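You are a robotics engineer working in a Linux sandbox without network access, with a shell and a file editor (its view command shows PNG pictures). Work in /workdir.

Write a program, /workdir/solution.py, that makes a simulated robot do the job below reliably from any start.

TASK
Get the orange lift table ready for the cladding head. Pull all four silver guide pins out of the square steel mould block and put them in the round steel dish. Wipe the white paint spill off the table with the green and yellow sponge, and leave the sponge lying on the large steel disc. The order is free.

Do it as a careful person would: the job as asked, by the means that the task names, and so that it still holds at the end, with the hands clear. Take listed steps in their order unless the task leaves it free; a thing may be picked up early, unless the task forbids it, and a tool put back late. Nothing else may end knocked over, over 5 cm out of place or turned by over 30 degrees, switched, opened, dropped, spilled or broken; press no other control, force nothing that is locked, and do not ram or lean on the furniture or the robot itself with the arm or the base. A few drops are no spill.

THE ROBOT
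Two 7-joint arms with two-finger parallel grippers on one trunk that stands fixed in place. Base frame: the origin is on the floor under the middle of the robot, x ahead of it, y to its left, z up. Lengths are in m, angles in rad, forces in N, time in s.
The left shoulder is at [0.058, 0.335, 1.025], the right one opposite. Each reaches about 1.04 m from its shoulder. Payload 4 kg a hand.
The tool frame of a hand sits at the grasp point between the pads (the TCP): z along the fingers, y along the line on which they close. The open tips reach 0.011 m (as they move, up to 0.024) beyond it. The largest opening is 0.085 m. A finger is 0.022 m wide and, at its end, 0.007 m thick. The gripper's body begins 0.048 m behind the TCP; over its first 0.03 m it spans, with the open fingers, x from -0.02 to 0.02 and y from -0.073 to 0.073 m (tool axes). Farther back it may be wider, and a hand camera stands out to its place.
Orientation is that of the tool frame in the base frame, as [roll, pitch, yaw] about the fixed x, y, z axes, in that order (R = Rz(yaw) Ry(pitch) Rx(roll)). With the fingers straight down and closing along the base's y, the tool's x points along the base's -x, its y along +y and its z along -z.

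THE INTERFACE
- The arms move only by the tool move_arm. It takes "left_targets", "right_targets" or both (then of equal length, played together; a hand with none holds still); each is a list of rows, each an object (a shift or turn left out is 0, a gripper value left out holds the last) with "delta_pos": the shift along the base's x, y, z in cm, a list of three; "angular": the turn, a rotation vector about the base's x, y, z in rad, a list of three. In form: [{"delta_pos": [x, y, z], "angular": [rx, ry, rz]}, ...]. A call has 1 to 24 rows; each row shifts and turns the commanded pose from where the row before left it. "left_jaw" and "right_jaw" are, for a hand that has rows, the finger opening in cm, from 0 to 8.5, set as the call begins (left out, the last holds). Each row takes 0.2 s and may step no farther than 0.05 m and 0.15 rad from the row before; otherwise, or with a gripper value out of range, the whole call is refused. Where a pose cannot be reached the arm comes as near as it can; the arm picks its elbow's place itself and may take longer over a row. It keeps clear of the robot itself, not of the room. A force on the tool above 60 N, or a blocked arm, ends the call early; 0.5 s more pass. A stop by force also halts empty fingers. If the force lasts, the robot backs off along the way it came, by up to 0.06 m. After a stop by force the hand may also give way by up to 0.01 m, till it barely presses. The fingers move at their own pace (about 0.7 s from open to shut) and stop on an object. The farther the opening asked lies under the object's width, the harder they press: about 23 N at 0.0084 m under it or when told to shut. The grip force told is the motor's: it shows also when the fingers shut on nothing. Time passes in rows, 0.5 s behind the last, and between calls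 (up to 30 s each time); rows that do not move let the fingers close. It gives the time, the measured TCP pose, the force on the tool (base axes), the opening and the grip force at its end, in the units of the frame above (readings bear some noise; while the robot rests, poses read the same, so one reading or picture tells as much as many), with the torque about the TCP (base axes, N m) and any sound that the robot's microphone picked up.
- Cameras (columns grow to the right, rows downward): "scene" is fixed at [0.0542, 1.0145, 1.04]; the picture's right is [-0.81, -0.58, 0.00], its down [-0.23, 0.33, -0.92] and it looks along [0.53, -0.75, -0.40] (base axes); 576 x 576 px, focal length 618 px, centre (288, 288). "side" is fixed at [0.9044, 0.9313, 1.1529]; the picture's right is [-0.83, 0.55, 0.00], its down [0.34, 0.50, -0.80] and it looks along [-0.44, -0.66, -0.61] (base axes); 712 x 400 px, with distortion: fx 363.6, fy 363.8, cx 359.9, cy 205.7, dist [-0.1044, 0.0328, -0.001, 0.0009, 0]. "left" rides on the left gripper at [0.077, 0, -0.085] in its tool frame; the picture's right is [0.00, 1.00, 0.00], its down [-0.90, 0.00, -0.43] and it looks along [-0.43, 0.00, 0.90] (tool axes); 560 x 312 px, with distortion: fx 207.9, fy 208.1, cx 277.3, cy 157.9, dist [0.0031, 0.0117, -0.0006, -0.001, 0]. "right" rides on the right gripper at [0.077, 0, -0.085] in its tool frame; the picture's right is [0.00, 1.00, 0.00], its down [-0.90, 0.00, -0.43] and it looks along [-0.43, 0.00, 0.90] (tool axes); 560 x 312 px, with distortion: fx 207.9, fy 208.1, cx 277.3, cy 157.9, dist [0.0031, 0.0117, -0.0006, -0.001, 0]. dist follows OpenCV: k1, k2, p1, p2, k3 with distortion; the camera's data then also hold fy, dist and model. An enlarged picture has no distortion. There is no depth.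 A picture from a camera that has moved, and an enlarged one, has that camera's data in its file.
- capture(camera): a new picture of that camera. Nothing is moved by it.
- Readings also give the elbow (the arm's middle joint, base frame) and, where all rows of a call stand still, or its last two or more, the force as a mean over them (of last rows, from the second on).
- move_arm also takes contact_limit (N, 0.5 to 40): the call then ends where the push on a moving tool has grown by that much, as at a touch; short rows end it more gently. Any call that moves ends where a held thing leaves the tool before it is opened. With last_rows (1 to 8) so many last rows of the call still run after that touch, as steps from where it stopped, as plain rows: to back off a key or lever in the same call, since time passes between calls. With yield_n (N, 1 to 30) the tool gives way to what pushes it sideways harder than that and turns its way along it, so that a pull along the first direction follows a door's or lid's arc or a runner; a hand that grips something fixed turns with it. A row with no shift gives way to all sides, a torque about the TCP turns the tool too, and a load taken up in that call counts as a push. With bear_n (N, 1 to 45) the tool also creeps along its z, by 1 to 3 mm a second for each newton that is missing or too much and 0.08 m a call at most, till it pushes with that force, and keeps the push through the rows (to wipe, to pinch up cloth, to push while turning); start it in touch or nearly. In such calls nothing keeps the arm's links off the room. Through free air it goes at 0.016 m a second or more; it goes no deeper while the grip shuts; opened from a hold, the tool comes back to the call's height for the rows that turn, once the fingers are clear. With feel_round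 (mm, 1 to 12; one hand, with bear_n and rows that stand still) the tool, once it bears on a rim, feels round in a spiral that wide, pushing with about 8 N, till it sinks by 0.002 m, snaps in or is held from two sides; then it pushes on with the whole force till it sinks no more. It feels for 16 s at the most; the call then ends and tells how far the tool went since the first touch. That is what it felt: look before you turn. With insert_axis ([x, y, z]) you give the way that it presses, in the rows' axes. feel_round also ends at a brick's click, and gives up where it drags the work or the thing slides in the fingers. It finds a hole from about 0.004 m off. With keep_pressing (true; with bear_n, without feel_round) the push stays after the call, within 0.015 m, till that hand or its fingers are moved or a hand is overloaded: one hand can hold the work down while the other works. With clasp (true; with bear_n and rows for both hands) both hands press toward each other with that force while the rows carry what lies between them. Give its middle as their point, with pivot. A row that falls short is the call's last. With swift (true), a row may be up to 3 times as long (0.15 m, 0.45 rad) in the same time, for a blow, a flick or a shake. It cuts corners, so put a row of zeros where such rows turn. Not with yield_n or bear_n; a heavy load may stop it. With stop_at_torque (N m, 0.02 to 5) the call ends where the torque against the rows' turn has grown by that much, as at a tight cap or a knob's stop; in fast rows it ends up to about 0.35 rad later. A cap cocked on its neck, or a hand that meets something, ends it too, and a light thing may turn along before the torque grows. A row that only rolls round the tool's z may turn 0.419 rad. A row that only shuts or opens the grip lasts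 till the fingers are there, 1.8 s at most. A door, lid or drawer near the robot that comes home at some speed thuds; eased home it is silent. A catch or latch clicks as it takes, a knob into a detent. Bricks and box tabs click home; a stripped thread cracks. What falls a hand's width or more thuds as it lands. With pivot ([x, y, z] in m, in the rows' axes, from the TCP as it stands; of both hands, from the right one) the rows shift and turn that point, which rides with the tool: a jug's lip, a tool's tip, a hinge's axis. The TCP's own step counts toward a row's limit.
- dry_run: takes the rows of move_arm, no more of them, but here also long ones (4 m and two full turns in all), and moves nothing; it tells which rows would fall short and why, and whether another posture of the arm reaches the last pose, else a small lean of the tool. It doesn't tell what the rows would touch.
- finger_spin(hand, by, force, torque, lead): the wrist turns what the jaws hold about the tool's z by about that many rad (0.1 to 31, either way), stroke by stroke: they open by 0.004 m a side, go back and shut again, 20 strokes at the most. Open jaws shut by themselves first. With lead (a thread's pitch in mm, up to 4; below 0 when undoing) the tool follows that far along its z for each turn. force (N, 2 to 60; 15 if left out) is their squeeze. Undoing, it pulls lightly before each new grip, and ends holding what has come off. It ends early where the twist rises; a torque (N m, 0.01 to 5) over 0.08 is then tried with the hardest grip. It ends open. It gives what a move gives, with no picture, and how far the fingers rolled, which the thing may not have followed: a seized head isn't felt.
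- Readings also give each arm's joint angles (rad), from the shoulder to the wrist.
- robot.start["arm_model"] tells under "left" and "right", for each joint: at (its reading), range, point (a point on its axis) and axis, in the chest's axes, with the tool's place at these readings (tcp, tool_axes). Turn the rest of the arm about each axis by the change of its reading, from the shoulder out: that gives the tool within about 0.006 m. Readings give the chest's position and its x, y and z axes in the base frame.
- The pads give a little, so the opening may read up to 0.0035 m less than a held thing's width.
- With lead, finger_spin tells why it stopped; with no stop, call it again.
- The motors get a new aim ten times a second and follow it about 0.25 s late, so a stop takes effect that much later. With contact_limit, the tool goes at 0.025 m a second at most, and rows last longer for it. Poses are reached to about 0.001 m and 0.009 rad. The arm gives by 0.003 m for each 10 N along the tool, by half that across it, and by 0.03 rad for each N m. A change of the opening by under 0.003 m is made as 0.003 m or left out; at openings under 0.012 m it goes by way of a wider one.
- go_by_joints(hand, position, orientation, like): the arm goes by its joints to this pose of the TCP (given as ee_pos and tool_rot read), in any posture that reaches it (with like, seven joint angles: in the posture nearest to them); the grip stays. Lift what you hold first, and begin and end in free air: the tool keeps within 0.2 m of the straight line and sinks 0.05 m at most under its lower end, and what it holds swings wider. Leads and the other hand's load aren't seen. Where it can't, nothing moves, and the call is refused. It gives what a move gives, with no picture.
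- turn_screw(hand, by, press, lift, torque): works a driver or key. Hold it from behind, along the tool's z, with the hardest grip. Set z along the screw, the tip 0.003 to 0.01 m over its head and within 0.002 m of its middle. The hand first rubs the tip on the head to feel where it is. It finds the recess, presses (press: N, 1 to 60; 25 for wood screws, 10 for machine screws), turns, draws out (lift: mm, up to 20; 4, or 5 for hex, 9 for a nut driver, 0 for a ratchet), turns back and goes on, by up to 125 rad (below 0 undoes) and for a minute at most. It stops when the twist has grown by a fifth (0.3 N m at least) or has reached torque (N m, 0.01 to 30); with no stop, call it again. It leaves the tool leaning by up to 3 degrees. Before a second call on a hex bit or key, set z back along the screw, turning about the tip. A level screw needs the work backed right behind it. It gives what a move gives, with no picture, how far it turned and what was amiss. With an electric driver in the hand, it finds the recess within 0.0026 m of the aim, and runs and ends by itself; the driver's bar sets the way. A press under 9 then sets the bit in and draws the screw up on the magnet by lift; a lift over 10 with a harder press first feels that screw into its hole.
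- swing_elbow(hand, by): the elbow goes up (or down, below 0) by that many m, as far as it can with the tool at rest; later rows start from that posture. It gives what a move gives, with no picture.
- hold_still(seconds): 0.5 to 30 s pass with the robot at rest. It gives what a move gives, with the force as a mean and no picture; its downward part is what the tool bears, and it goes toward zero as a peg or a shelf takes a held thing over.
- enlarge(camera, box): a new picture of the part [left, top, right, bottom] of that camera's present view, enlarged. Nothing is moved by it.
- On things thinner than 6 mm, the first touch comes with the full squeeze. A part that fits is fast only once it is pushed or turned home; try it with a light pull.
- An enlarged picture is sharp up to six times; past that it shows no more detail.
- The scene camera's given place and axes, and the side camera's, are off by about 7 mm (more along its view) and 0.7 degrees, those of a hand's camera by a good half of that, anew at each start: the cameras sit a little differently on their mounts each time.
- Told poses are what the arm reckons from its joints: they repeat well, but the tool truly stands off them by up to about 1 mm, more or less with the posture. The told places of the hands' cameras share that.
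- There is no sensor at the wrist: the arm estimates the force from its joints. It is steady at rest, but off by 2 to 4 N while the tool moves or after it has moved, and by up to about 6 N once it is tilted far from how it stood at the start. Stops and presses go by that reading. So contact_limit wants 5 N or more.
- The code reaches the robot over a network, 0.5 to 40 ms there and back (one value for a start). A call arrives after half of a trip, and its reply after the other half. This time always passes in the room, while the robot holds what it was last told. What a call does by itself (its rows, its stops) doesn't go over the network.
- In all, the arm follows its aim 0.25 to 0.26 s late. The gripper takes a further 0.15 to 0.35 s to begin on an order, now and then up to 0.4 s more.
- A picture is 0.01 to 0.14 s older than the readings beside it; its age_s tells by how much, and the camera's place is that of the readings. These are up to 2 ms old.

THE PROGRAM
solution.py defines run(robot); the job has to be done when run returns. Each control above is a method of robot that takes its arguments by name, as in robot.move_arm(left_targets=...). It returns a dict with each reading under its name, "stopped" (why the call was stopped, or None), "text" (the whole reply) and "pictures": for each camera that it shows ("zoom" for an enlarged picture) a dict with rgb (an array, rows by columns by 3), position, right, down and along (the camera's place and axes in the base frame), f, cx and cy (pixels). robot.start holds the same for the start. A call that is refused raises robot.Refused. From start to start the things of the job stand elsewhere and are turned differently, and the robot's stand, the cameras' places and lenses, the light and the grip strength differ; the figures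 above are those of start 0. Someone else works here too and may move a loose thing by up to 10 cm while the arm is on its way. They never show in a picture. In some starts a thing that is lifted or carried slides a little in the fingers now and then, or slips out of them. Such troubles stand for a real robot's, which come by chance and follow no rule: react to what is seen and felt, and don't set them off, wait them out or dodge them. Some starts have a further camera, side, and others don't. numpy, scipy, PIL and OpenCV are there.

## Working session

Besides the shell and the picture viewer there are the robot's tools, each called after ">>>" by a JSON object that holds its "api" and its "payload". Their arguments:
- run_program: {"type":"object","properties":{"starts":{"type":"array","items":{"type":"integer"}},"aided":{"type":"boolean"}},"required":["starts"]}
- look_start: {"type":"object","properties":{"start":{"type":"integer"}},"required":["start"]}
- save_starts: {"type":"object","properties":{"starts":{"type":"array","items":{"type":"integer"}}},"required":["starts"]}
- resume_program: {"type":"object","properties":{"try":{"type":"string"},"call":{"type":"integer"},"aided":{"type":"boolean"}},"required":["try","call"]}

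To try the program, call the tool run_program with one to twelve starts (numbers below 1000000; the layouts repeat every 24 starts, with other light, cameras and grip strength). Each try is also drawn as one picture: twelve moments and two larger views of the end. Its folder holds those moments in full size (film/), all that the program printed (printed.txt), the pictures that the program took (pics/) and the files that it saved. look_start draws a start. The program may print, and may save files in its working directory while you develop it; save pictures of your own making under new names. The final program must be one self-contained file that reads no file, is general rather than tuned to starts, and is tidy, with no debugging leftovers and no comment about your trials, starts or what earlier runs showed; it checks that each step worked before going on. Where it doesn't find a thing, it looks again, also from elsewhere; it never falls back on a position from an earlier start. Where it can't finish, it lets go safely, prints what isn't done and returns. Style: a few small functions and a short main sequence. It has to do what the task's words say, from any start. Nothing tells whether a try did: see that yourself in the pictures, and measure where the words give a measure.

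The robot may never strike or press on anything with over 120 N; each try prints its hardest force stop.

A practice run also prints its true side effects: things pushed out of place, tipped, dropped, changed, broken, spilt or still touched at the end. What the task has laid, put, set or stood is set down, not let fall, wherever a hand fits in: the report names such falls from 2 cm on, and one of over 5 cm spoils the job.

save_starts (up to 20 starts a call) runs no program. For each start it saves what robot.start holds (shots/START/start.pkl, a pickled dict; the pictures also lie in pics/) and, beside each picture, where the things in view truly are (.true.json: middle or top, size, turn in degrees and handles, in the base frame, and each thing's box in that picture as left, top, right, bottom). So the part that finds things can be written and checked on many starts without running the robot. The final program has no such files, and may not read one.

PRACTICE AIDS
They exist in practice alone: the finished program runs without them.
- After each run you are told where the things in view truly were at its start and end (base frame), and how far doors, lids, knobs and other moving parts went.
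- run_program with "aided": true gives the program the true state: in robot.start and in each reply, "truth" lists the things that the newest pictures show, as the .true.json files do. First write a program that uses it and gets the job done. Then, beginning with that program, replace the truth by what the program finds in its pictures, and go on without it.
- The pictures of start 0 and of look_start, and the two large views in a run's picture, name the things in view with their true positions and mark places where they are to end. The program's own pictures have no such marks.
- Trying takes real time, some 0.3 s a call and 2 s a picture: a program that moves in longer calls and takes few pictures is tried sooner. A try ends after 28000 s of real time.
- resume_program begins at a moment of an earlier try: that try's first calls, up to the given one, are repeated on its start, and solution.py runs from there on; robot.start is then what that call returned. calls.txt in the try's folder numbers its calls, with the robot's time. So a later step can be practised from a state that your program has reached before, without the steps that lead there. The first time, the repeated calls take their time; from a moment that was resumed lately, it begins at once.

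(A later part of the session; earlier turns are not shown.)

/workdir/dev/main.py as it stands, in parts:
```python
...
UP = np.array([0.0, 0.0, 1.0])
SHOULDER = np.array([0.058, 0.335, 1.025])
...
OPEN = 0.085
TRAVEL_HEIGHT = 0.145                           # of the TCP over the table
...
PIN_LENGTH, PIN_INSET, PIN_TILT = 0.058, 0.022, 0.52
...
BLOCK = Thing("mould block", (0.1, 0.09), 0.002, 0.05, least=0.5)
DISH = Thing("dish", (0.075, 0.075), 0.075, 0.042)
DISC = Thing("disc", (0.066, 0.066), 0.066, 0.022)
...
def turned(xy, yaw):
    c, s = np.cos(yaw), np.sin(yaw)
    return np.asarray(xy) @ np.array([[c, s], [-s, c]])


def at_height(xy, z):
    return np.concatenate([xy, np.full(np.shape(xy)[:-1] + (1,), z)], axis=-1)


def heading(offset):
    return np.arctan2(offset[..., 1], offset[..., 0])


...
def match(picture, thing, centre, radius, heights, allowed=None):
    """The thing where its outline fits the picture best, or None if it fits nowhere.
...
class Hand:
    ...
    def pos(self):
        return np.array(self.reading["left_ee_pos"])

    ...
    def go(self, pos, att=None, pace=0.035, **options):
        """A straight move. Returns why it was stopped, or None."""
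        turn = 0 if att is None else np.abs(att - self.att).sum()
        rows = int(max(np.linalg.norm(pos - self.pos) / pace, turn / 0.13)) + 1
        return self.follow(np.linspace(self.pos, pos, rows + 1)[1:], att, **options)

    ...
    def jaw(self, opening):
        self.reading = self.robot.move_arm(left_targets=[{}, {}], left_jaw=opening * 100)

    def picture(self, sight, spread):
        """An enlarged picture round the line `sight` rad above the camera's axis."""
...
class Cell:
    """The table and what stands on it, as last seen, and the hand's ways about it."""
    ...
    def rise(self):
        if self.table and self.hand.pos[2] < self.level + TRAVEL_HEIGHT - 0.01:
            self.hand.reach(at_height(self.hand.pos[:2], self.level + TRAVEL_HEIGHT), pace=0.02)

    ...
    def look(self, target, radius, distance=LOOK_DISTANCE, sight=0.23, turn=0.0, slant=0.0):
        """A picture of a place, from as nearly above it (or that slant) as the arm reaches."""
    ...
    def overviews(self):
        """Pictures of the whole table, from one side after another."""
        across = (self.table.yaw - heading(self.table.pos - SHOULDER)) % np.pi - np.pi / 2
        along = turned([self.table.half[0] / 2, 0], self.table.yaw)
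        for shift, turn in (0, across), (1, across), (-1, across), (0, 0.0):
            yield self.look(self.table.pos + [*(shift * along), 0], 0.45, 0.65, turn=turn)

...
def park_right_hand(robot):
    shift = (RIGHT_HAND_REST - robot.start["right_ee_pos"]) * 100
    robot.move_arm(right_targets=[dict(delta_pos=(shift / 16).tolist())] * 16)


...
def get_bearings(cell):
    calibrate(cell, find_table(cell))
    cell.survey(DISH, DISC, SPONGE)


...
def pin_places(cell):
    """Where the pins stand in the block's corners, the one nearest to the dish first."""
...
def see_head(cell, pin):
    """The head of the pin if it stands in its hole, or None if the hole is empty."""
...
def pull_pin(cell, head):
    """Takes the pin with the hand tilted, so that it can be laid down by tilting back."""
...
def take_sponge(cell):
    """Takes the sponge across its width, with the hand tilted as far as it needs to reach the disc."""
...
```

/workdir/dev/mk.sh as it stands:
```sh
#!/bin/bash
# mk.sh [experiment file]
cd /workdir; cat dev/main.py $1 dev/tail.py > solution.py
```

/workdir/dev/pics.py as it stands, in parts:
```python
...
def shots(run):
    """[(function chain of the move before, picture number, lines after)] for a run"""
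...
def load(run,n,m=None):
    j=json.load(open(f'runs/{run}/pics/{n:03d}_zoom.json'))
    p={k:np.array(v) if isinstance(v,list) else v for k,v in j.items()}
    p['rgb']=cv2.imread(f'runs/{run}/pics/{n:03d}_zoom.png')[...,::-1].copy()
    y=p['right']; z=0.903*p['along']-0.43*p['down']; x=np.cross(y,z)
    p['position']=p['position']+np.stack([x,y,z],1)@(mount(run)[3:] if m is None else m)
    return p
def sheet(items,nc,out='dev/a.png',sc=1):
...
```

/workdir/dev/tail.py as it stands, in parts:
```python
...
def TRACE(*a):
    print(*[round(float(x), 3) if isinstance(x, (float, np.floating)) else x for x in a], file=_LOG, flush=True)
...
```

```bash
cd /workdir && cat > dev/stats.py <<'E'
import sys,re,numpy as np,collections
S=collections.defaultdict(list)
for run in sys.argv[1:]:
    L=open(run+'/trace.txt').read().split('\n'); fn=''; first={}; out=[]
    for l in L:
        if l.startswith('#') and 'enlarge' not in l: fn=l.split()[2]
        m=re.match(r'match (.*?) \[(.*?)\] (\S+) (\S+)',l)
        if m:
            name=m[1].rstrip(' 1234'); v=np.array([float(x) for x in m[2].split()]); S[name,fn.split('<')[-1]].append(float(m[3]))
            if name in('sponge','dish','disc') and float(m[3])>0.4:
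                if name in first and np.linalg.norm(v[:2]-first[name])>0.015: out.append(f'{name} {np.round(first[name],3)}->{np.round(v[:2],3)}')
                first[name]=v[:2]
    w=[l for l in L if l.startswith('calib')]
    print(run[5:],out,[l[8:70] for l in L if l.startswith('TROUBLE')][:3],w[0][6:58] if w else '')
for k in sorted(S): print(k,len(S[k]),np.round(np.percentile(S[k],[0,10,50,100]),2))
E
python dev/stats.py runs/009* runs/010*; grep -h -E "match table" runs/010*/trace.txt; grep -h "lower<set_down<move_pin.*contact" -A0 runs/010*/trace.txt | wc -l; for r in runs/010*; do grep -h "jaw<set_down<move_pin" $r/trace.txt | awk '{printf "%s ", $9}'; echo; done
```

```text
009_start56 ['sponge [0.749 0.254]->[0.424 0.088]', 'sponge [0.432 0.086]->[0.864 0.401]'] ['leave_sponge there is no way to get the hand there', 'leave_sponge there is no way to get the hand there', 'leave_sponge there is no way to get the hand there'] [0.6052 0.1746 0.5644 0.0019 0.0015 0.0016] [ 0.0003
009_start70 ['sponge [0.745 0.576]->[0.952 0.381]'] [] [ 0.6042  0.2455  0.5634  0.0031 -0.0043 -0.0032] [-
010_start49 ['sponge [0.642 0.542]->[0.826 0.461]'] [] [ 0.6056  0.2439  0.5639  0.0003  0.0001 -0.0041] [-
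010_start50 ['sponge [0.644 0.566]->[0.799 0.414]'] [] [ 0.5701  0.2073  0.5641  0.004  -0.0014 -0.0027] [ 
010_start51 ['sponge [0.65  0.386]->[0.817 0.283]'] [] [ 0.57    0.2094  0.5649 -0.0053 -0.0006 -0.0031] [-
010_start53 ['sponge [0.727 0.603]->[0.827 0.396]'] [] [ 0.6044  0.245   0.5635 -0.0043 -0.0012  0.0114] [ 
010_start54 ['sponge [0.628 0.518]->[0.803 0.395]'] [] [ 0.5682  0.2088  0.5646 -0.0039 -0.0029  0.0037] [ 
010_start55 ['sponge [0.65  0.605]->[0.866 0.362]'] [] [0.569  0.2082 0.5645 0.0006 0.0024 0.0026] [ 0.0002
010_start57 ['sponge [0.813 0.482]->[0.638 0.55 ]'] [] [ 0.5686  0.2105  0.5628  0.0019  0.0029 -0.0017] [-
010_start58 ['sponge [0.657 0.538]->[0.816 0.382]'] ['move_pin the thing did not come along'] [ 0.6034  0.1737  0.5649 -0.001  -0.0015 -0.0057] [-
010_start59 ['sponge [0.659 0.456]->[0.796 0.327]'] [] [0.5679 0.2085 0.5631 0.0041 0.0003 0.0012] [-0.0001
010_start61 ['sponge [0.661 0.472]->[0.903 0.283]'] [] [ 0.6046  0.1742  0.5645 -0.0014  0.0016  0.0081] [-
010_start64 ['sponge [0.741 0.587]->[0.836 0.441]'] [] [ 0.6402  0.2077  0.5638 -0.0043 -0.0001  0.0065] [-
010_start68 ['sponge [0.616 0.548]->[0.384 0.095]', 'sponge [0.385 0.099]->[0.683 0.386]'] ['clear_spill some paint is left', 'clear_spill some paint is left', 'clear_spill some paint is left'] [ 0.5703  0.2084  0.5642 -0.0025  0.0019  0.0011] [ 
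('disc', 'find') 63 [0.52 0.71 0.88 0.93]
('disc', 'overviews') 14 [0.69 0.77 0.89 0.91]
('dish', 'find') 112 [0.39 0.59 0.69 0.92]
('dish', 'overviews') 14 [0.44 0.55 0.62 0.88]
('mould block', 'calibrate') 70 [0.8  0.86 0.91 0.95]
('mould block', 'find_table') 14 [0.9  0.91 0.92 0.92]
('pin', 'see_head') 57 [0.25 0.3  0.36 0.51]
('sponge', 'clear_spill') 14 [0.86 0.87 0.92 0.95]
('sponge', 'find') 90 [0.88 0.9  0.96 0.98]
('sponge', 'leave_sponge') 2 [0.94 0.94 0.94 0.94]
('sponge', 'overviews') 32 [0.82 0.91 0.93 0.95]
('table', 'find_table') 14 [0.53 0.56 0.6  0.67]
match table [0.6341 0.2942 0.5107 0.7969] 0.592 0.481
match table [0.595  0.257  0.5148 0.789 ] 0.65 0.547
match table [0.6034 0.2584 0.5137 0.7926] 0.666 0.559
match table [0.6377 0.2927 0.5289 0.7806] 0.563 0.525
match table [0.5992 0.2559 0.5201 0.7884] 0.594 0.558
match table [0.5914 0.2596 0.52   0.79  ] 0.568 0.53
match table [0.5936 0.2661 0.5119 0.7993] 0.597 0.497
match table [0.6337 0.2197 0.5125 0.7912] 0.59 0.499
match table [0.5916 0.2583 0.5146 0.7853] 0.669 0.585
match table [0.633  0.2249 0.5196 0.7967] 0.618 0.544
match table [0.6735 0.2577 0.5217 0.7913] 0.534 0.493
match table [0.6021 0.2594 0.5173 0.7967] 0.616 0.534
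113
0.568] 0.5661] 0.5762] 0.5758] 
0.57] 0.5681] 0.5756] 0.5728] 
0.5734] 0.5686] 0.5752] 0.5734] 
0.5677] 0.5684] 0.5709] 0.5703] 
0.5714] 0.569] 0.5751] 0.5759] 
0.5681] 0.5661] 0.5747] 0.5749] 
0.5672] 0.5701] 0.5676] 0.5749] 
0.5714] 0.5697] 0.5768] 0.5764] 
0.5665] 0.5649] 0.5753] 0.5733] 
0.5721] 0.5686] 0.575] 0.5746] 
0.5697] 0.5675] 0.5749] 0.5723] 
0.5683] 0.5688] 0.5755] 0.5746] 
```

```bash
cd /workdir && python - <<'E'
import sys,glob,re; sys.path.insert(0,'dev')
from pics import *
items=[]
for r in sorted(glob.glob('runs/009*')+glob.glob('runs/010*')):
    run=r[5:]; c=[]
    for fn,n,after in shots(run):
        for a in after:
            m=re.match(r'match dish \[(.*?)\] (\S+) (\S+)',a)
            if m and 'find' in fn: c.append((float(m[2]),n))
    s,n=min(c); items.append((f'{run[9:]}:{n} {s}',load(run,n)['rgb'][:,80:480]))
    if len(items)<3: s,n=c[-1]; items.append((f'{run[9:]}:{n} {s}',load(run,n)['rgb'][:,80:480]))
sheet(items,5,sc=0.8)
E
```

```text
(no output)
```

View /workdir/dev/a.png

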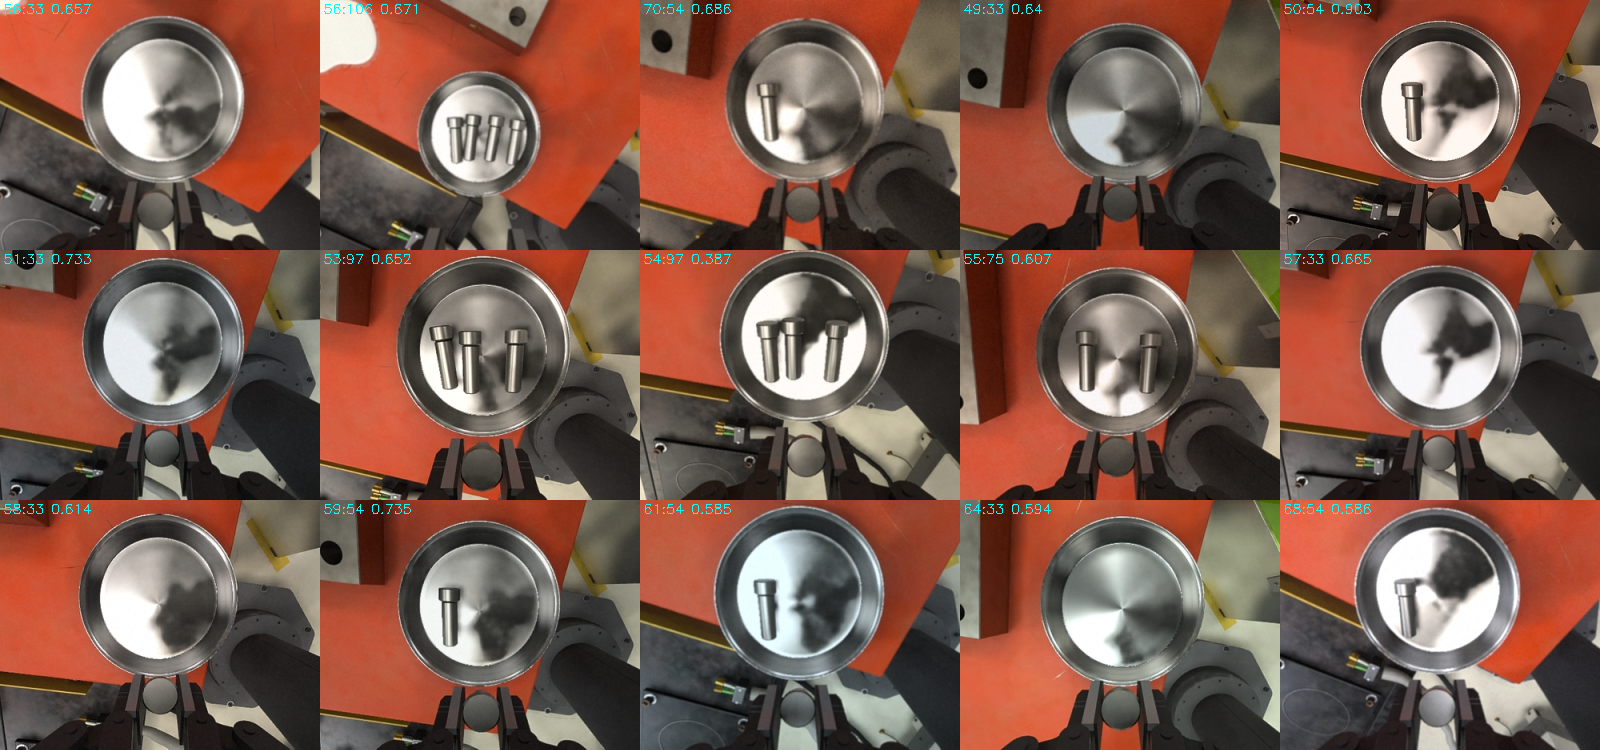

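```bash
cd /workdir && cat > dev/x2.py <<'E'

# ---- experiment: where do dropped things end up
import pickle
def run(robot):
    cell = Cell(robot); h = cell.hand
    rng = np.random.default_rng(int(robot.start['left_ee_pos'][0] * 1e4))
    park_right_hand(robot)
    get_bearings(cell)
    out = []
    enlarge = robot.enlarge
    truth = {}
    def spy(**k):
        r = enlarge(**k); truth['t'] = r.get('truth'); return r
    robot.__dict__['enlarge'] = spy
    def note(tag, p): out.append(dict(tag=tag, pic=p, truth=truth['t']))
    def views(tag):
        note(tag + ' block', cell.look(cell.seen[BLOCK.name].pos, 0.2, 0.4, 0.3))
        note(tag + ' dish', cell.look(cell.seen[DISH.name].pos, 0.2, 0.4, 0.3))
        note(tag + ' over', next(cell.overviews()))
        pickle.dump((out, {k: (t.pos, t.yaw) for k, t in cell.seen.items()}, (cell.table.pos, cell.table.yaw)), open('data.pkl', 'wb'))
    pins = pin_places(cell)
    views('ref')
    dish = cell.seen[DISH.name]
    for k, pin in enumerate(pins):
        try:
            pull_pin(cell, see_head(cell, pin))
            part = rng.uniform(-0.25, 1.0) if k < 3 else 1
            att = np.array([heading(dish.pos - SHOULDER), -PIN_TILT, 0])
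            hover = at_height(dish.pos[:2] + turned([0.018, 0], att[0]), cell.level + TRAVEL_HEIGHT)
            if part < 0:
                h.go(h.pos + 0.02 * UP, pace=0.005, left_jaw=4.5)
            else:
                cell.rise()
                p0, a0 = h.pos, h.att
                h.go(p0 + part * (hover - p0), a0 + part * (att - a0))
                if k == 3: note('hover', h.picture(0.25, 0.6))
                else: h.go(h.pos + (hover - h.pos) * 0.5, h.att + (att - h.att) * 0.5, left_jaw=4.5)
            h.jaw(0.045)
            TRACE('DROP', k, part, h.pos)
            views(f'pin{k} {part:.2f}')
        except (Trouble, AttributeError) as e:
            TRACE('TROUBLE', e); h.jaw(0.05); cell.rise()
    for k in range(2):
        try:
            take_sponge(cell)
            disc = cell.seen[DISC.name]
            cell.rise()
            goal = at_height(rng.uniform(0.2, 0.8) * (disc.pos - h.pos)[:2] + h.pos[:2], cell.level + (0.22, 0.145)[k])
            att = np.array([heading(goal - SHOULDER), 0.06, 0])
            h.go((h.pos + goal) / 2, (h.att + att) / 2)
            h.go(goal, att, left_jaw=8.5); h.jaw(OPEN)
            note(f'sponge{k} over', next(cell.overviews()))
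        except Trouble as e:
            TRACE('TROUBLE', e); h.jaw(OPEN); cell.rise()
    views('end')
E
dev/mk.sh dev/x2.py
```

```text
(no output)
```

>>> {"api": "run_program", "payload": {"starts": [72,76,78,80,84,87,89,90,91,95], "aided": true}}

```text
start 72: the program ran to its end; ended at 190 s after 120 calls; force stops 0; side effects: sponge was dropped, not set down; pin was dropped, not set down; pin was dropped, not set down; sponge was laid on the spill, not wiped over it; guide pin was let fall 7 cm into its place; guide pin was let fall 10 cm into its place; picture: runs/011_start72/film.png
truly, at the start (base frame, m): guide pin middle [0.571, 0.312, 0.564], turned -135.0 degrees; steel parts dish middle [0.348, 0.144, 0.536], turned -51.0 degrees; guide pin middle [0.466, 0.196, 0.564], turned -135.0 degrees; guide pin middle [0.672, 0.221, 0.564], turned -135.0 degrees; guide pin middle [0.568, 0.105, 0.564], turned -135.0 degrees; sponge middle [0.67, 0.586, 0.531]; large steel disc middle [0.775, 0.359, 0.526], turned -56.0 degrees; mould block middle [0.569, 0.209, 0.54], turned -132.0 degrees; lift table top middle [0.599, 0.256, 0.507], slid to -0.0 (shut -0.16, open 0.16)
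truly, at the end (base frame, m): guide pin middle [0.574, 0.288, 0.574], turned -169.0 degrees; steel parts dish middle [0.348, 0.144, 0.536], turned -52.0 degrees; guide pin middle [0.433, 0.184, 0.548], turned -135.0 degrees; guide pin middle [0.37, 0.137, 0.539], turned -135.0 degrees; guide pin middle [0.567, 0.105, 0.564], turned -138.0 degrees; sponge middle [0.748, 0.465, 0.54]; large steel disc middle [0.775, 0.359, 0.526], turned -56.0 degrees
truly, parts that move: lift table top slides from -160 (shut) to 160 (open) mm: -0 at the start, -0 to -0 on the way, -0 at the end; inner lift cross arm turns from -22 (shut) to 26 (open) degrees: -0 at the start, -0 to -0 on the way, -0 at the end; outer lift cross arm turns from -22 (shut) to 26 (open) degrees: -0 at the start, -0 to -0 on the way, -0 at the end; right screen wing turns from 0 (shut) to 47 (open) degrees: -0 at the start, -0 to -0 on the way, -0 at the end; lowering valve knob turns from 0 (shut) to 90 (open) degrees: 0 at the start, 0 to 0 on the way, 0 at the end; far outer jack crank turns from 0 (shut) to 1080 (open) degrees: -0 at the start, -0 to -0 on the way, -0 at the end; lift pump plunger slides from 0 (shut) to 40 (open) mm: -0 at the start, -0 to -0 on the way, -0 at the end; far inner jack crank turns from 0 (shut) to 1080 (open) degrees: -0 at the start, -0 to -0 on the way, -0 at the end

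start 76: the program ran to its end; ended at 194 s after 128 calls; force stops 0; side effects: sponge was dropped, not set down; pin was dropped, not set down; pin was dropped, not set down; sponge was laid on the spill, not wiped over it; guide pin was let fall 3 cm into its place; guide pin was let fall 9 cm into its place; picture: runs/011_start76/film.png
truly, at the start (base frame, m): guide pin middle [0.571, 0.312, 0.564], turned -135.0 degrees; steel parts dish middle [0.389, 0.293, 0.536], turned -140.0 degrees; guide pin middle [0.466, 0.196, 0.564], turned -135.0 degrees; guide pin middle [0.672, 0.221, 0.564], turned -135.0 degrees; guide pin middle [0.568, 0.105, 0.564], turned -135.0 degrees; sponge middle [0.621, 0.525, 0.531]; large steel disc middle [0.8, 0.33, 0.526], turned 36.0 degrees; mould block middle [0.569, 0.209, 0.54], turned -132.0 degrees; lift table top middle [0.599, 0.256, 0.507], slid to -0.0 (shut -0.16, open 0.16)
truly, at the end (base frame, m): guide pin middle [0.571, 0.313, 0.564], turned -141.0 degrees; steel parts dish middle [0.389, 0.293, 0.536], turned -140.0 degrees; guide pin middle [0.352, 0.31, 0.539], turned -25.0 degrees; guide pin middle [0.416, 0.289, 0.539], turned -104.0 degrees; guide pin middle [0.476, 0.213, 0.575], turned -145.0 degrees; sponge middle [0.758, 0.36, 0.552]; large steel disc middle [0.8, 0.33, 0.526], turned 36.0 degrees
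truly, parts that move: lift table top slides from -160 (shut) to 160 (open) mm: -0 at the start, -0 to -0 on the way, -0 at the end; inner lift cross arm turns from -22 (shut) to 26 (open) degrees: -0 at the start, -0 to -0 on the way, -0 at the end; outer lift cross arm turns from -22 (shut) to 26 (open) degrees: -0 at the start, -0 to -0 on the way, -0 at the end; right screen wing turns from 0 (shut) to 47 (open) degrees: -0 at the start, -0 to -0 on the way, -0 at the end; lift pump plunger slides from 0 (shut) to 40 (open) mm: -0 at the start, -0 to -0 on the way, -0 at the end; far inner jack crank turns from 0 (shut) to 1080 (open) degrees: -0 at the start, -0 to -0 on the way, -0 at the end; left screen wing turns from 0 (shut) to 25 (open) degrees: 0 at the start, 0 to 0 on the way, 0 at the end

start 78: the program ran to its end; ended at 203 s after 128 calls; force stops 0; side effects: sponge was dropped, not set down; pin was dropped, not set down; pin was dropped, not set down; pin was dropped, not set down; sponge was laid on the spill, not wiped over it; guide pin was let fall 4 cm into its place; picture: runs/011_start78/film.png
truly, at the start (base frame, m): guide pin middle [0.571, 0.312, 0.564], turned -135.0 degrees; steel parts dish middle [0.286, 0.184, 0.536], turned -108.0 degrees; guide pin middle [0.466, 0.196, 0.564], turned -135.0 degrees; guide pin middle [0.672, 0.221, 0.564], turned -135.0 degrees; guide pin middle [0.568, 0.105, 0.564], turned -135.0 degrees; sponge middle [0.627, 0.517, 0.531]; large steel disc middle [0.802, 0.394, 0.526], turned 130.0 degrees; mould block middle [0.569, 0.209, 0.54], turned -132.0 degrees; lift table top middle [0.599, 0.256, 0.507], slid to -0.0 (shut -0.16, open 0.16)
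truly, at the end (base frame, m): guide pin middle [0.572, 0.312, 0.564], turned -144.0 degrees; steel parts dish middle [0.286, 0.184, 0.536], turned -108.0 degrees; guide pin middle [0.338, 0.189, 0.558], turned -149.0 degrees; guide pin middle [0.28, 0.154, 0.539], turned 30.0 degrees; guide pin middle [0.335, 0.16, 0.554], turned -126.0 degrees; sponge middle [0.7, 0.427, 0.541]; large steel disc middle [0.802, 0.394, 0.526], turned 130.0 degrees
truly, parts that move: lift table top slides from -160 (shut) to 160 (open) mm: -0 at the start, -0 to -0 on the way, -0 at the end; inner lift cross arm turns from -22 (shut) to 26 (open) degrees: -0 at the start, -0 to -0 on the way, -0 at the end; outer lift cross arm turns from -22 (shut) to 26 (open) degrees: -0 at the start, -0 to -0 on the way, -0 at the end; right screen wing turns from 0 (shut) to 47 (open) degrees: -0 at the start, -0 to -0 on the way, -0 at the end; lowering valve knob turns from 0 (shut) to 90 (open) degrees: 0 at the start, 0 to 0 on the way, 0 at the end; lift ram rod slides from -80 (shut) to 160 (open) mm: -0 at the start, -0 to -0 on the way, -0 at the end; lift pump plunger slides from 0 (shut) to 40 (open) mm: -0 at the start, -0 to -0 on the way, -0 at the end; left screen wing turns from 0 (shut) to 25 (open) degrees: 0 at the start, 0 to 0 on the way, 0 at the end

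start 80: the program ran to its end; ended at 211 s after 130 calls; force stops 0; side effects: sponge tipped; sponge was dropped, not set down; pin was dropped, not set down; pin was dropped, not set down; pin was dropped, not set down; pin was dropped, not set down; picture: runs/011_start80/film.png
truly, at the start (base frame, m): guide pin middle [0.606, 0.277, 0.564], turned -135.0 degrees; steel parts dish middle [0.392, 0.235, 0.536], turned 49.0 degrees; guide pin middle [0.502, 0.161, 0.564], turned -135.0 degrees; guide pin middle [0.707, 0.186, 0.564], turned -135.0 degrees; guide pin middle [0.603, 0.07, 0.564], turned -135.0 degrees; sponge middle [0.745, 0.255, 0.531]; large steel disc middle [0.859, 0.398, 0.526], turned -87.0 degrees; mould block middle [0.605, 0.173, 0.54], turned -132.0 degrees; lift table top middle [0.635, 0.221, 0.507], slid to -0.0 (shut -0.16, open 0.16)
truly, at the end (base frame, m): guide pin middle [0.362, 0.272, 0.539], turned -54.0 degrees; steel parts dish middle [0.392, 0.235, 0.536], turned 49.0 degrees; guide pin middle [0.448, 0.235, 0.554], turned 19.0 degrees; guide pin middle [0.384, 0.236, 0.538], turned -111.0 degrees; guide pin middle [0.413, 0.208, 0.538], turned -93.0 degrees; sponge middle [0.825, 0.298, 0.548]; large steel disc middle [0.859, 0.398, 0.526], turned -87.0 degrees
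truly, parts that move: lift table top slides from -160 (shut) to 160 (open) mm: -0 at the start, -0 to -0 on the way, -0 at the end; inner lift cross arm turns from -22 (shut) to 26 (open) degrees: -0 at the start, -0 to -0 on the way, -0 at the end; outer lift cross arm turns from -22 (shut) to 26 (open) degrees: -0 at the start, -0 to -0 on the way, -0 at the end; right screen wing turns from 0 (shut) to 47 (open) degrees: -0 at the start, -0 to -0 on the way, -0 at the end; left screen wing turns from 0 (shut) to 25 (open) degrees: 0 at the start, 0 to 0 on the way, 0 at the end; lift pump plunger slides from 0 (shut) to 40 (open) mm: -0 at the start, -0 to -0 on the way, -0 at the end

start 84: the program ran to its end; ended at 198 s after 128 calls; force stops 0; side effects: sponge tipped; sponge was dropped, not set down; pin was dropped, not set down; pin was dropped, not set down; pin was dropped, not set down; sponge was laid on the spill, not wiped over it; picture: runs/011_start84/film.png
truly, at the start (base frame, m): guide pin middle [0.571, 0.312, 0.564], turned -135.0 degrees; steel parts dish middle [0.305, 0.156, 0.536], turned -22.0 degrees; guide pin middle [0.466, 0.196, 0.564], turned -135.0 degrees; guide pin middle [0.672, 0.221, 0.564], turned -135.0 degrees; guide pin middle [0.568, 0.105, 0.564], turned -135.0 degrees; sponge middle [0.74, 0.538, 0.531]; large steel disc middle [0.761, 0.337, 0.526], turned -71.0 degrees; mould block middle [0.569, 0.209, 0.54], turned -132.0 degrees; lift table top middle [0.599, 0.256, 0.507], slid to -0.0 (shut -0.16, open 0.16)
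truly, at the end (base frame, m): guide pin middle [0.407, 0.218, 0.544], turned -166.0 degrees; steel parts dish middle [0.305, 0.156, 0.536], turned -22.0 degrees; guide pin middle [0.467, 0.196, 0.564], turned -134.0 degrees; guide pin middle [0.33, 0.143, 0.539], turned -124.0 degrees; guide pin middle [0.404, 0.096, 0.525], turned 43.0 degrees; sponge middle [0.744, 0.473, 0.531]; large steel disc middle [0.761, 0.337, 0.526], turned -71.0 degrees
truly, parts that move: lift table top slides from -160 (shut) to 160 (open) mm: -0 at the start, -0 to -0 on the way, -0 at the end; inner lift cross arm turns from -22 (shut) to 26 (open) degrees: -0 at the start, -0 to -0 on the way, -0 at the end; outer lift cross arm turns from -22 (shut) to 26 (open) degrees: -0 at the start, -0 to -0 on the way, -0 at the end; right screen wing turns from 0 (shut) to 47 (open) degrees: -0 at the start, -0 to -0 on the way, -0 at the end; lowering valve knob turns from 0 (shut) to 90 (open) degrees: 0 at the start, 0 to 0 on the way, 0 at the end; lift pump plunger slides from 0 (shut) to 40 (open) mm: -0 at the start, -0 to -0 on the way, -0 at the end; left screen wing turns from 0 (shut) to 25 (open) degrees: 0 at the start, 0 to 0 on the way, 0 at the end; far outer jack crank turns from 0 (shut) to 1080 (open) degrees: -0 at the start, -0 to -0 on the way, -0 at the end

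start 87: the program ran to its end; ended at 206 s after 130 calls; force stops 0; side effects: sponge tipped; sponge was dropped, not set down; pin was dropped, not set down; pin was dropped, not set down; pin was dropped, not set down; pin was dropped, not set down; picture: runs/011_start87/film.png
truly, at the start (base frame, m): guide pin middle [0.606, 0.347, 0.564], turned -135.0 degrees; steel parts dish middle [0.448, 0.108, 0.536], turned -48.0 degrees; guide pin middle [0.502, 0.231, 0.564], turned -135.0 degrees; guide pin middle [0.707, 0.256, 0.564], turned -135.0 degrees; guide pin middle [0.603, 0.14, 0.564], turned -135.0 degrees; sponge middle [0.629, 0.566, 0.531]; large steel disc middle [0.787, 0.432, 0.526], turned -13.0 degrees; mould block middle [0.605, 0.244, 0.54], turned -132.0 degrees
truly, at the end (base frame, m): guide pin middle [0.521, 0.092, 0.525], turned -5.0 degrees; steel parts dish middle [0.448, 0.108, 0.536], turned -48.0 degrees; guide pin middle [0.447, 0.193, 0.525], turned -97.0 degrees; guide pin middle [0.461, 0.084, 0.539], turned -134.0 degrees; guide pin middle [0.473, 0.11, 0.539], turned 81.0 degrees; sponge middle [0.638, 0.427, 0.531]; large steel disc middle [0.787, 0.432, 0.526], turned -13.0 degrees
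truly, parts that move: lift table top slides from -160 (shut) to 160 (open) mm: -0 at the start, -0 to -0 on the way, -0 at the end; inner lift cross arm turns from -22 (shut) to 26 (open) degrees: -0 at the start, -0 to -0 on the way, -0 at the end; outer lift cross arm turns from -22 (shut) to 26 (open) degrees: -0 at the start, -0 to -0 on the way, -0 at the end; right screen wing turns from 0 (shut) to 47 (open) degrees: -0 at the start, -0 to -0 on the way, -0 at the end; lowering valve knob turns from 0 (shut) to 90 (open) degrees: 0 at the start, 0 to 0 on the way, 0 at the end; far inner jack crank turns from 0 (shut) to 1080 (open) degrees: -0 at the start, -0 to -0 on the way, -0 at the end; lift ram rod slides from -80 (shut) to 160 (open) mm: -0 at the start, -0 to -0 on the way, -0 at the end; lift pump plunger slides from 0 (shut) to 40 (open) mm: -0 at the start, -0 to -0 on the way, -0 at the end

start 89: the program ran to its end; ended at 201 s after 128 calls; force stops 0; side effects: sponge was dropped, not set down; pin was dropped, not set down; pin was dropped, not set down; sponge was laid on the spill, not wiped over it; guide pin was let fall 3 cm into its place; guide pin was let fall 10 cm into its place; picture: runs/011_start89/film.png
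truly, at the start (base frame, m): guide pin middle [0.571, 0.312, 0.564], turned -135.0 degrees; steel parts dish middle [0.274, 0.17, 0.536], turned 135.0 degrees; guide pin middle [0.466, 0.196, 0.564], turned -135.0 degrees; guide pin middle [0.672, 0.221, 0.564], turned -135.0 degrees; guide pin middle [0.568, 0.105, 0.564], turned -135.0 degrees; sponge middle [0.689, 0.567, 0.531]; large steel disc middle [0.82, 0.395, 0.526], turned 159.0 degrees; mould block middle [0.569, 0.209, 0.54], turned -132.0 degrees; lift table top middle [0.599, 0.256, 0.507], slid to -0.0 (shut -0.16, open 0.16)
truly, at the end (base frame, m): guide pin middle [0.571, 0.312, 0.564], turned -141.0 degrees; steel parts dish middle [0.274, 0.17, 0.536], turned 135.0 degrees; guide pin middle [0.428, 0.27, 0.525], turned 35.0 degrees; guide pin middle [0.307, 0.196, 0.539], turned 25.0 degrees; guide pin middle [0.294, 0.147, 0.539], turned -109.0 degrees; sponge middle [0.743, 0.476, 0.531]; large steel disc middle [0.82, 0.395, 0.526], turned 159.0 degrees
truly, parts that move: lift table top slides from -160 (shut) to 160 (open) mm: -0 at the start, -0 to -0 on the way, -0 at the end; inner lift cross arm turns from -22 (shut) to 26 (open) degrees: -0 at the start, -0 to -0 on the way, -0 at the end; outer lift cross arm turns from -22 (shut) to 26 (open) degrees: -0 at the start, -0 to -0 on the way, -0 at the end; right screen wing turns from 0 (shut) to 47 (open) degrees: -0 at the start, -0 to -0 on the way, -0 at the end; lowering valve knob turns from 0 (shut) to 90 (open) degrees: 0 at the start, 0 to 0 on the way, 0 at the end; lift pump plunger slides from 0 (shut) to 40 (open) mm: -0 at the start, -0 to -0 on the way, -0 at the end; far outer jack crank turns from 0 (shut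) to 1080 (open) degrees: -0 at the start, -0 to -0 on the way, -0 at the end; left screen wing turns from 0 (shut) to 25 (open) degrees: 0 at the start, 0 to 0 on the way, 0 at the end

start 90: the program ran to its end; ended at 214 s after 128 calls; force stops 0; side effects: sponge was dropped, not set down; pin was dropped, not set down; pin was dropped, not set down; pin was dropped, not set down; sponge was laid on the spill, not wiped over it; guide pin was let fall 9 cm into its place; picture: runs/011_start90/film.png
truly, at the start (base frame, m): guide pin middle [0.571, 0.312, 0.564], turned -135.0 degrees; steel parts dish middle [0.319, 0.132, 0.536], turned 124.0 degrees; guide pin middle [0.466, 0.196, 0.564], turned -135.0 degrees; guide pin middle [0.672, 0.221, 0.564], turned -135.0 degrees; guide pin middle [0.568, 0.105, 0.564], turned -135.0 degrees; sponge middle [0.607, 0.545, 0.531]; large steel disc middle [0.81, 0.398, 0.526], turned -128.0 degrees; mould block middle [0.569, 0.209, 0.54], turned -132.0 degrees; lift table top middle [0.599, 0.256, 0.507], slid to -0.0 (shut -0.16, open 0.16)
truly, at the end (base frame, m): guide pin middle [0.463, 0.276, 0.525], turned -133.0 degrees; steel parts dish middle [0.319, 0.132, 0.536], turned 124.0 degrees; guide pin middle [0.467, 0.196, 0.564], turned -134.0 degrees; guide pin middle [0.322, 0.124, 0.539], turned -133.0 degrees; guide pin middle [0.421, 0.169, 0.525], turned -157.0 degrees; sponge middle [0.715, 0.459, 0.54]; large steel disc middle [0.81, 0.398, 0.526], turned -128.0 degrees
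truly, parts that move: lift table top slides from -160 (shut) to 160 (open) mm: -0 at the start, -0 to -0 on the way, -0 at the end; outer lift cross arm turns from -22 (shut) to 26 (open) degrees: -0 at the start, -0 to -0 on the way, -0 at the end; right screen wing turns from 0 (shut) to 47 (open) degrees: -0 at the start, -0 to -0 on the way, -0 at the end; far inner jack crank turns from 0 (shut) to 1080 (open) degrees: -0 at the start, -0 to -0 on the way, -0 at the end; lift pump plunger slides from 0 (shut) to 40 (open) mm: -0 at the start, -0 to -0 on the way, -0 at the end; far outer jack crank turns from 0 (shut) to 1080 (open) degrees: -0 at the start, -0 to -0 on the way, -0 at the end

start 91: the program ran to its end; ended at 200 s after 130 calls; force stops 0; side effects: sponge was dropped, not set down; pin was dropped, not set down; pin was dropped, not set down; pin was dropped, not set down; sponge was laid on the spill, not wiped over it; guide pin was let fall 10 cm into its place; picture: runs/011_start91/film.png
truly, at the start (base frame, m): guide pin middle [0.606, 0.277, 0.564], turned -135.0 degrees; steel parts dish middle [0.371, 0.145, 0.536], turned -135.0 degrees; guide pin middle [0.502, 0.161, 0.564], turned -135.0 degrees; guide pin middle [0.707, 0.186, 0.564], turned -135.0 degrees; guide pin middle [0.603, 0.07, 0.564], turned -135.0 degrees; sponge middle [0.681, 0.53, 0.531]; large steel disc middle [0.827, 0.28, 0.526], turned -36.0 degrees; mould block middle [0.605, 0.173, 0.54], turned -132.0 degrees; lift table top middle [0.635, 0.221, 0.507], slid to -0.0 (shut -0.16, open 0.16)
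truly, at the end (base frame, m): guide pin middle [0.491, 0.283, 0.525], turned 31.0 degrees; steel parts dish middle [0.371, 0.145, 0.536], turned -135.0 degrees; guide pin middle [0.37, 0.108, 0.539], turned 58.0 degrees; guide pin middle [0.39, 0.133, 0.539], turned -130.0 degrees; guide pin middle [0.461, 0.054, 0.525], turned -103.0 degrees; sponge middle [0.731, 0.417, 0.531]; large steel disc middle [0.827, 0.28, 0.526], turned -36.0 degrees
truly, parts that move: lift table top slides from -160 (shut) to 160 (open) mm: -0 at the start, -0 to -0 on the way, -0 at the end; inner lift cross arm turns from -22 (shut) to 26 (open) degrees: -0 at the start, -0 to -0 on the way, -0 at the end; outer lift cross arm turns from -22 (shut) to 26 (open) degrees: -0 at the start, -0 to -0 on the way, -0 at the end; right screen wing turns from 0 (shut) to 47 (open) degrees: -0 at the start, -0 to -0 on the way, -0 at the end; lift pump plunger slides from 0 (shut) to 40 (open) mm: -0 at the start, -0 to -0 on the way, -0 at the end; far inner jack crank turns from 0 (shut) to 1080 (open) degrees: -0 at the start, -0 to -0 on the way, -0 at the end; far outer jack crank turns from 0 (shut) to 1080 (open) degrees: -0 at the start, -0 to -0 on the way, -0 at the end; lift ram rod slides from -80 (shut) to 160 (open) mm: -0 at the start, -0 to -0 on the way, -0 at the end

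start 95: the program ran to its end; ended at 203 s after 126 calls; force stops 0; side effects: sponge was dropped, not set down; pin was dropped, not set down; pin was dropped, not set down; sponge was laid on the spill, not wiped over it; guide pin was let fall 3 cm into its place; guide pin was let fall 9 cm into its place; picture: runs/011_start95/film.png
truly, at the start (base frame, m): guide pin middle [0.571, 0.312, 0.564], turned -135.0 degrees; steel parts dish middle [0.332, 0.129, 0.536], turned -55.0 degrees; guide pin middle [0.466, 0.196, 0.564], turned -135.0 degrees; guide pin middle [0.672, 0.221, 0.564], turned -135.0 degrees; guide pin middle [0.568, 0.105, 0.564], turned -135.0 degrees; sponge middle [0.659, 0.354, 0.531]; large steel disc middle [0.844, 0.237, 0.526], turned -125.0 degrees; mould block middle [0.569, 0.209, 0.54], turned -132.0 degrees; lift table top middle [0.599, 0.256, 0.507], slid to -0.0 (shut -0.16, open 0.16)
truly, at the end (base frame, m): guide pin middle [0.571, 0.313, 0.564], turned -130.0 degrees; steel parts dish middle [0.332, 0.129, 0.536], turned -55.0 degrees; guide pin middle [0.289, 0.128, 0.539], turned -13.0 degrees; guide pin middle [0.349, 0.108, 0.539], turned -139.0 degrees; guide pin middle [0.568, 0.104, 0.564], turned -140.0 degrees; sponge middle [0.71, 0.316, 0.531]; large steel disc middle [0.844, 0.237, 0.526], turned -125.0 degrees
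truly, parts that move: lift table top slides from -160 (shut) to 160 (open) mm: -0 at the start, -0 to -0 on the way, -0 at the end; inner lift cross arm turns from -22 (shut) to 26 (open) degrees: -0 at the start, -0 to -0 on the way, -0 at the end; outer lift cross arm turns from -22 (shut) to 26 (open) degrees: -0 at the start, -0 to -0 on the way, -0 at the end; right screen wing turns from 0 (shut) to 47 (open) degrees: -0 at the start, -0 to -0 on the way, -0 at the end
```

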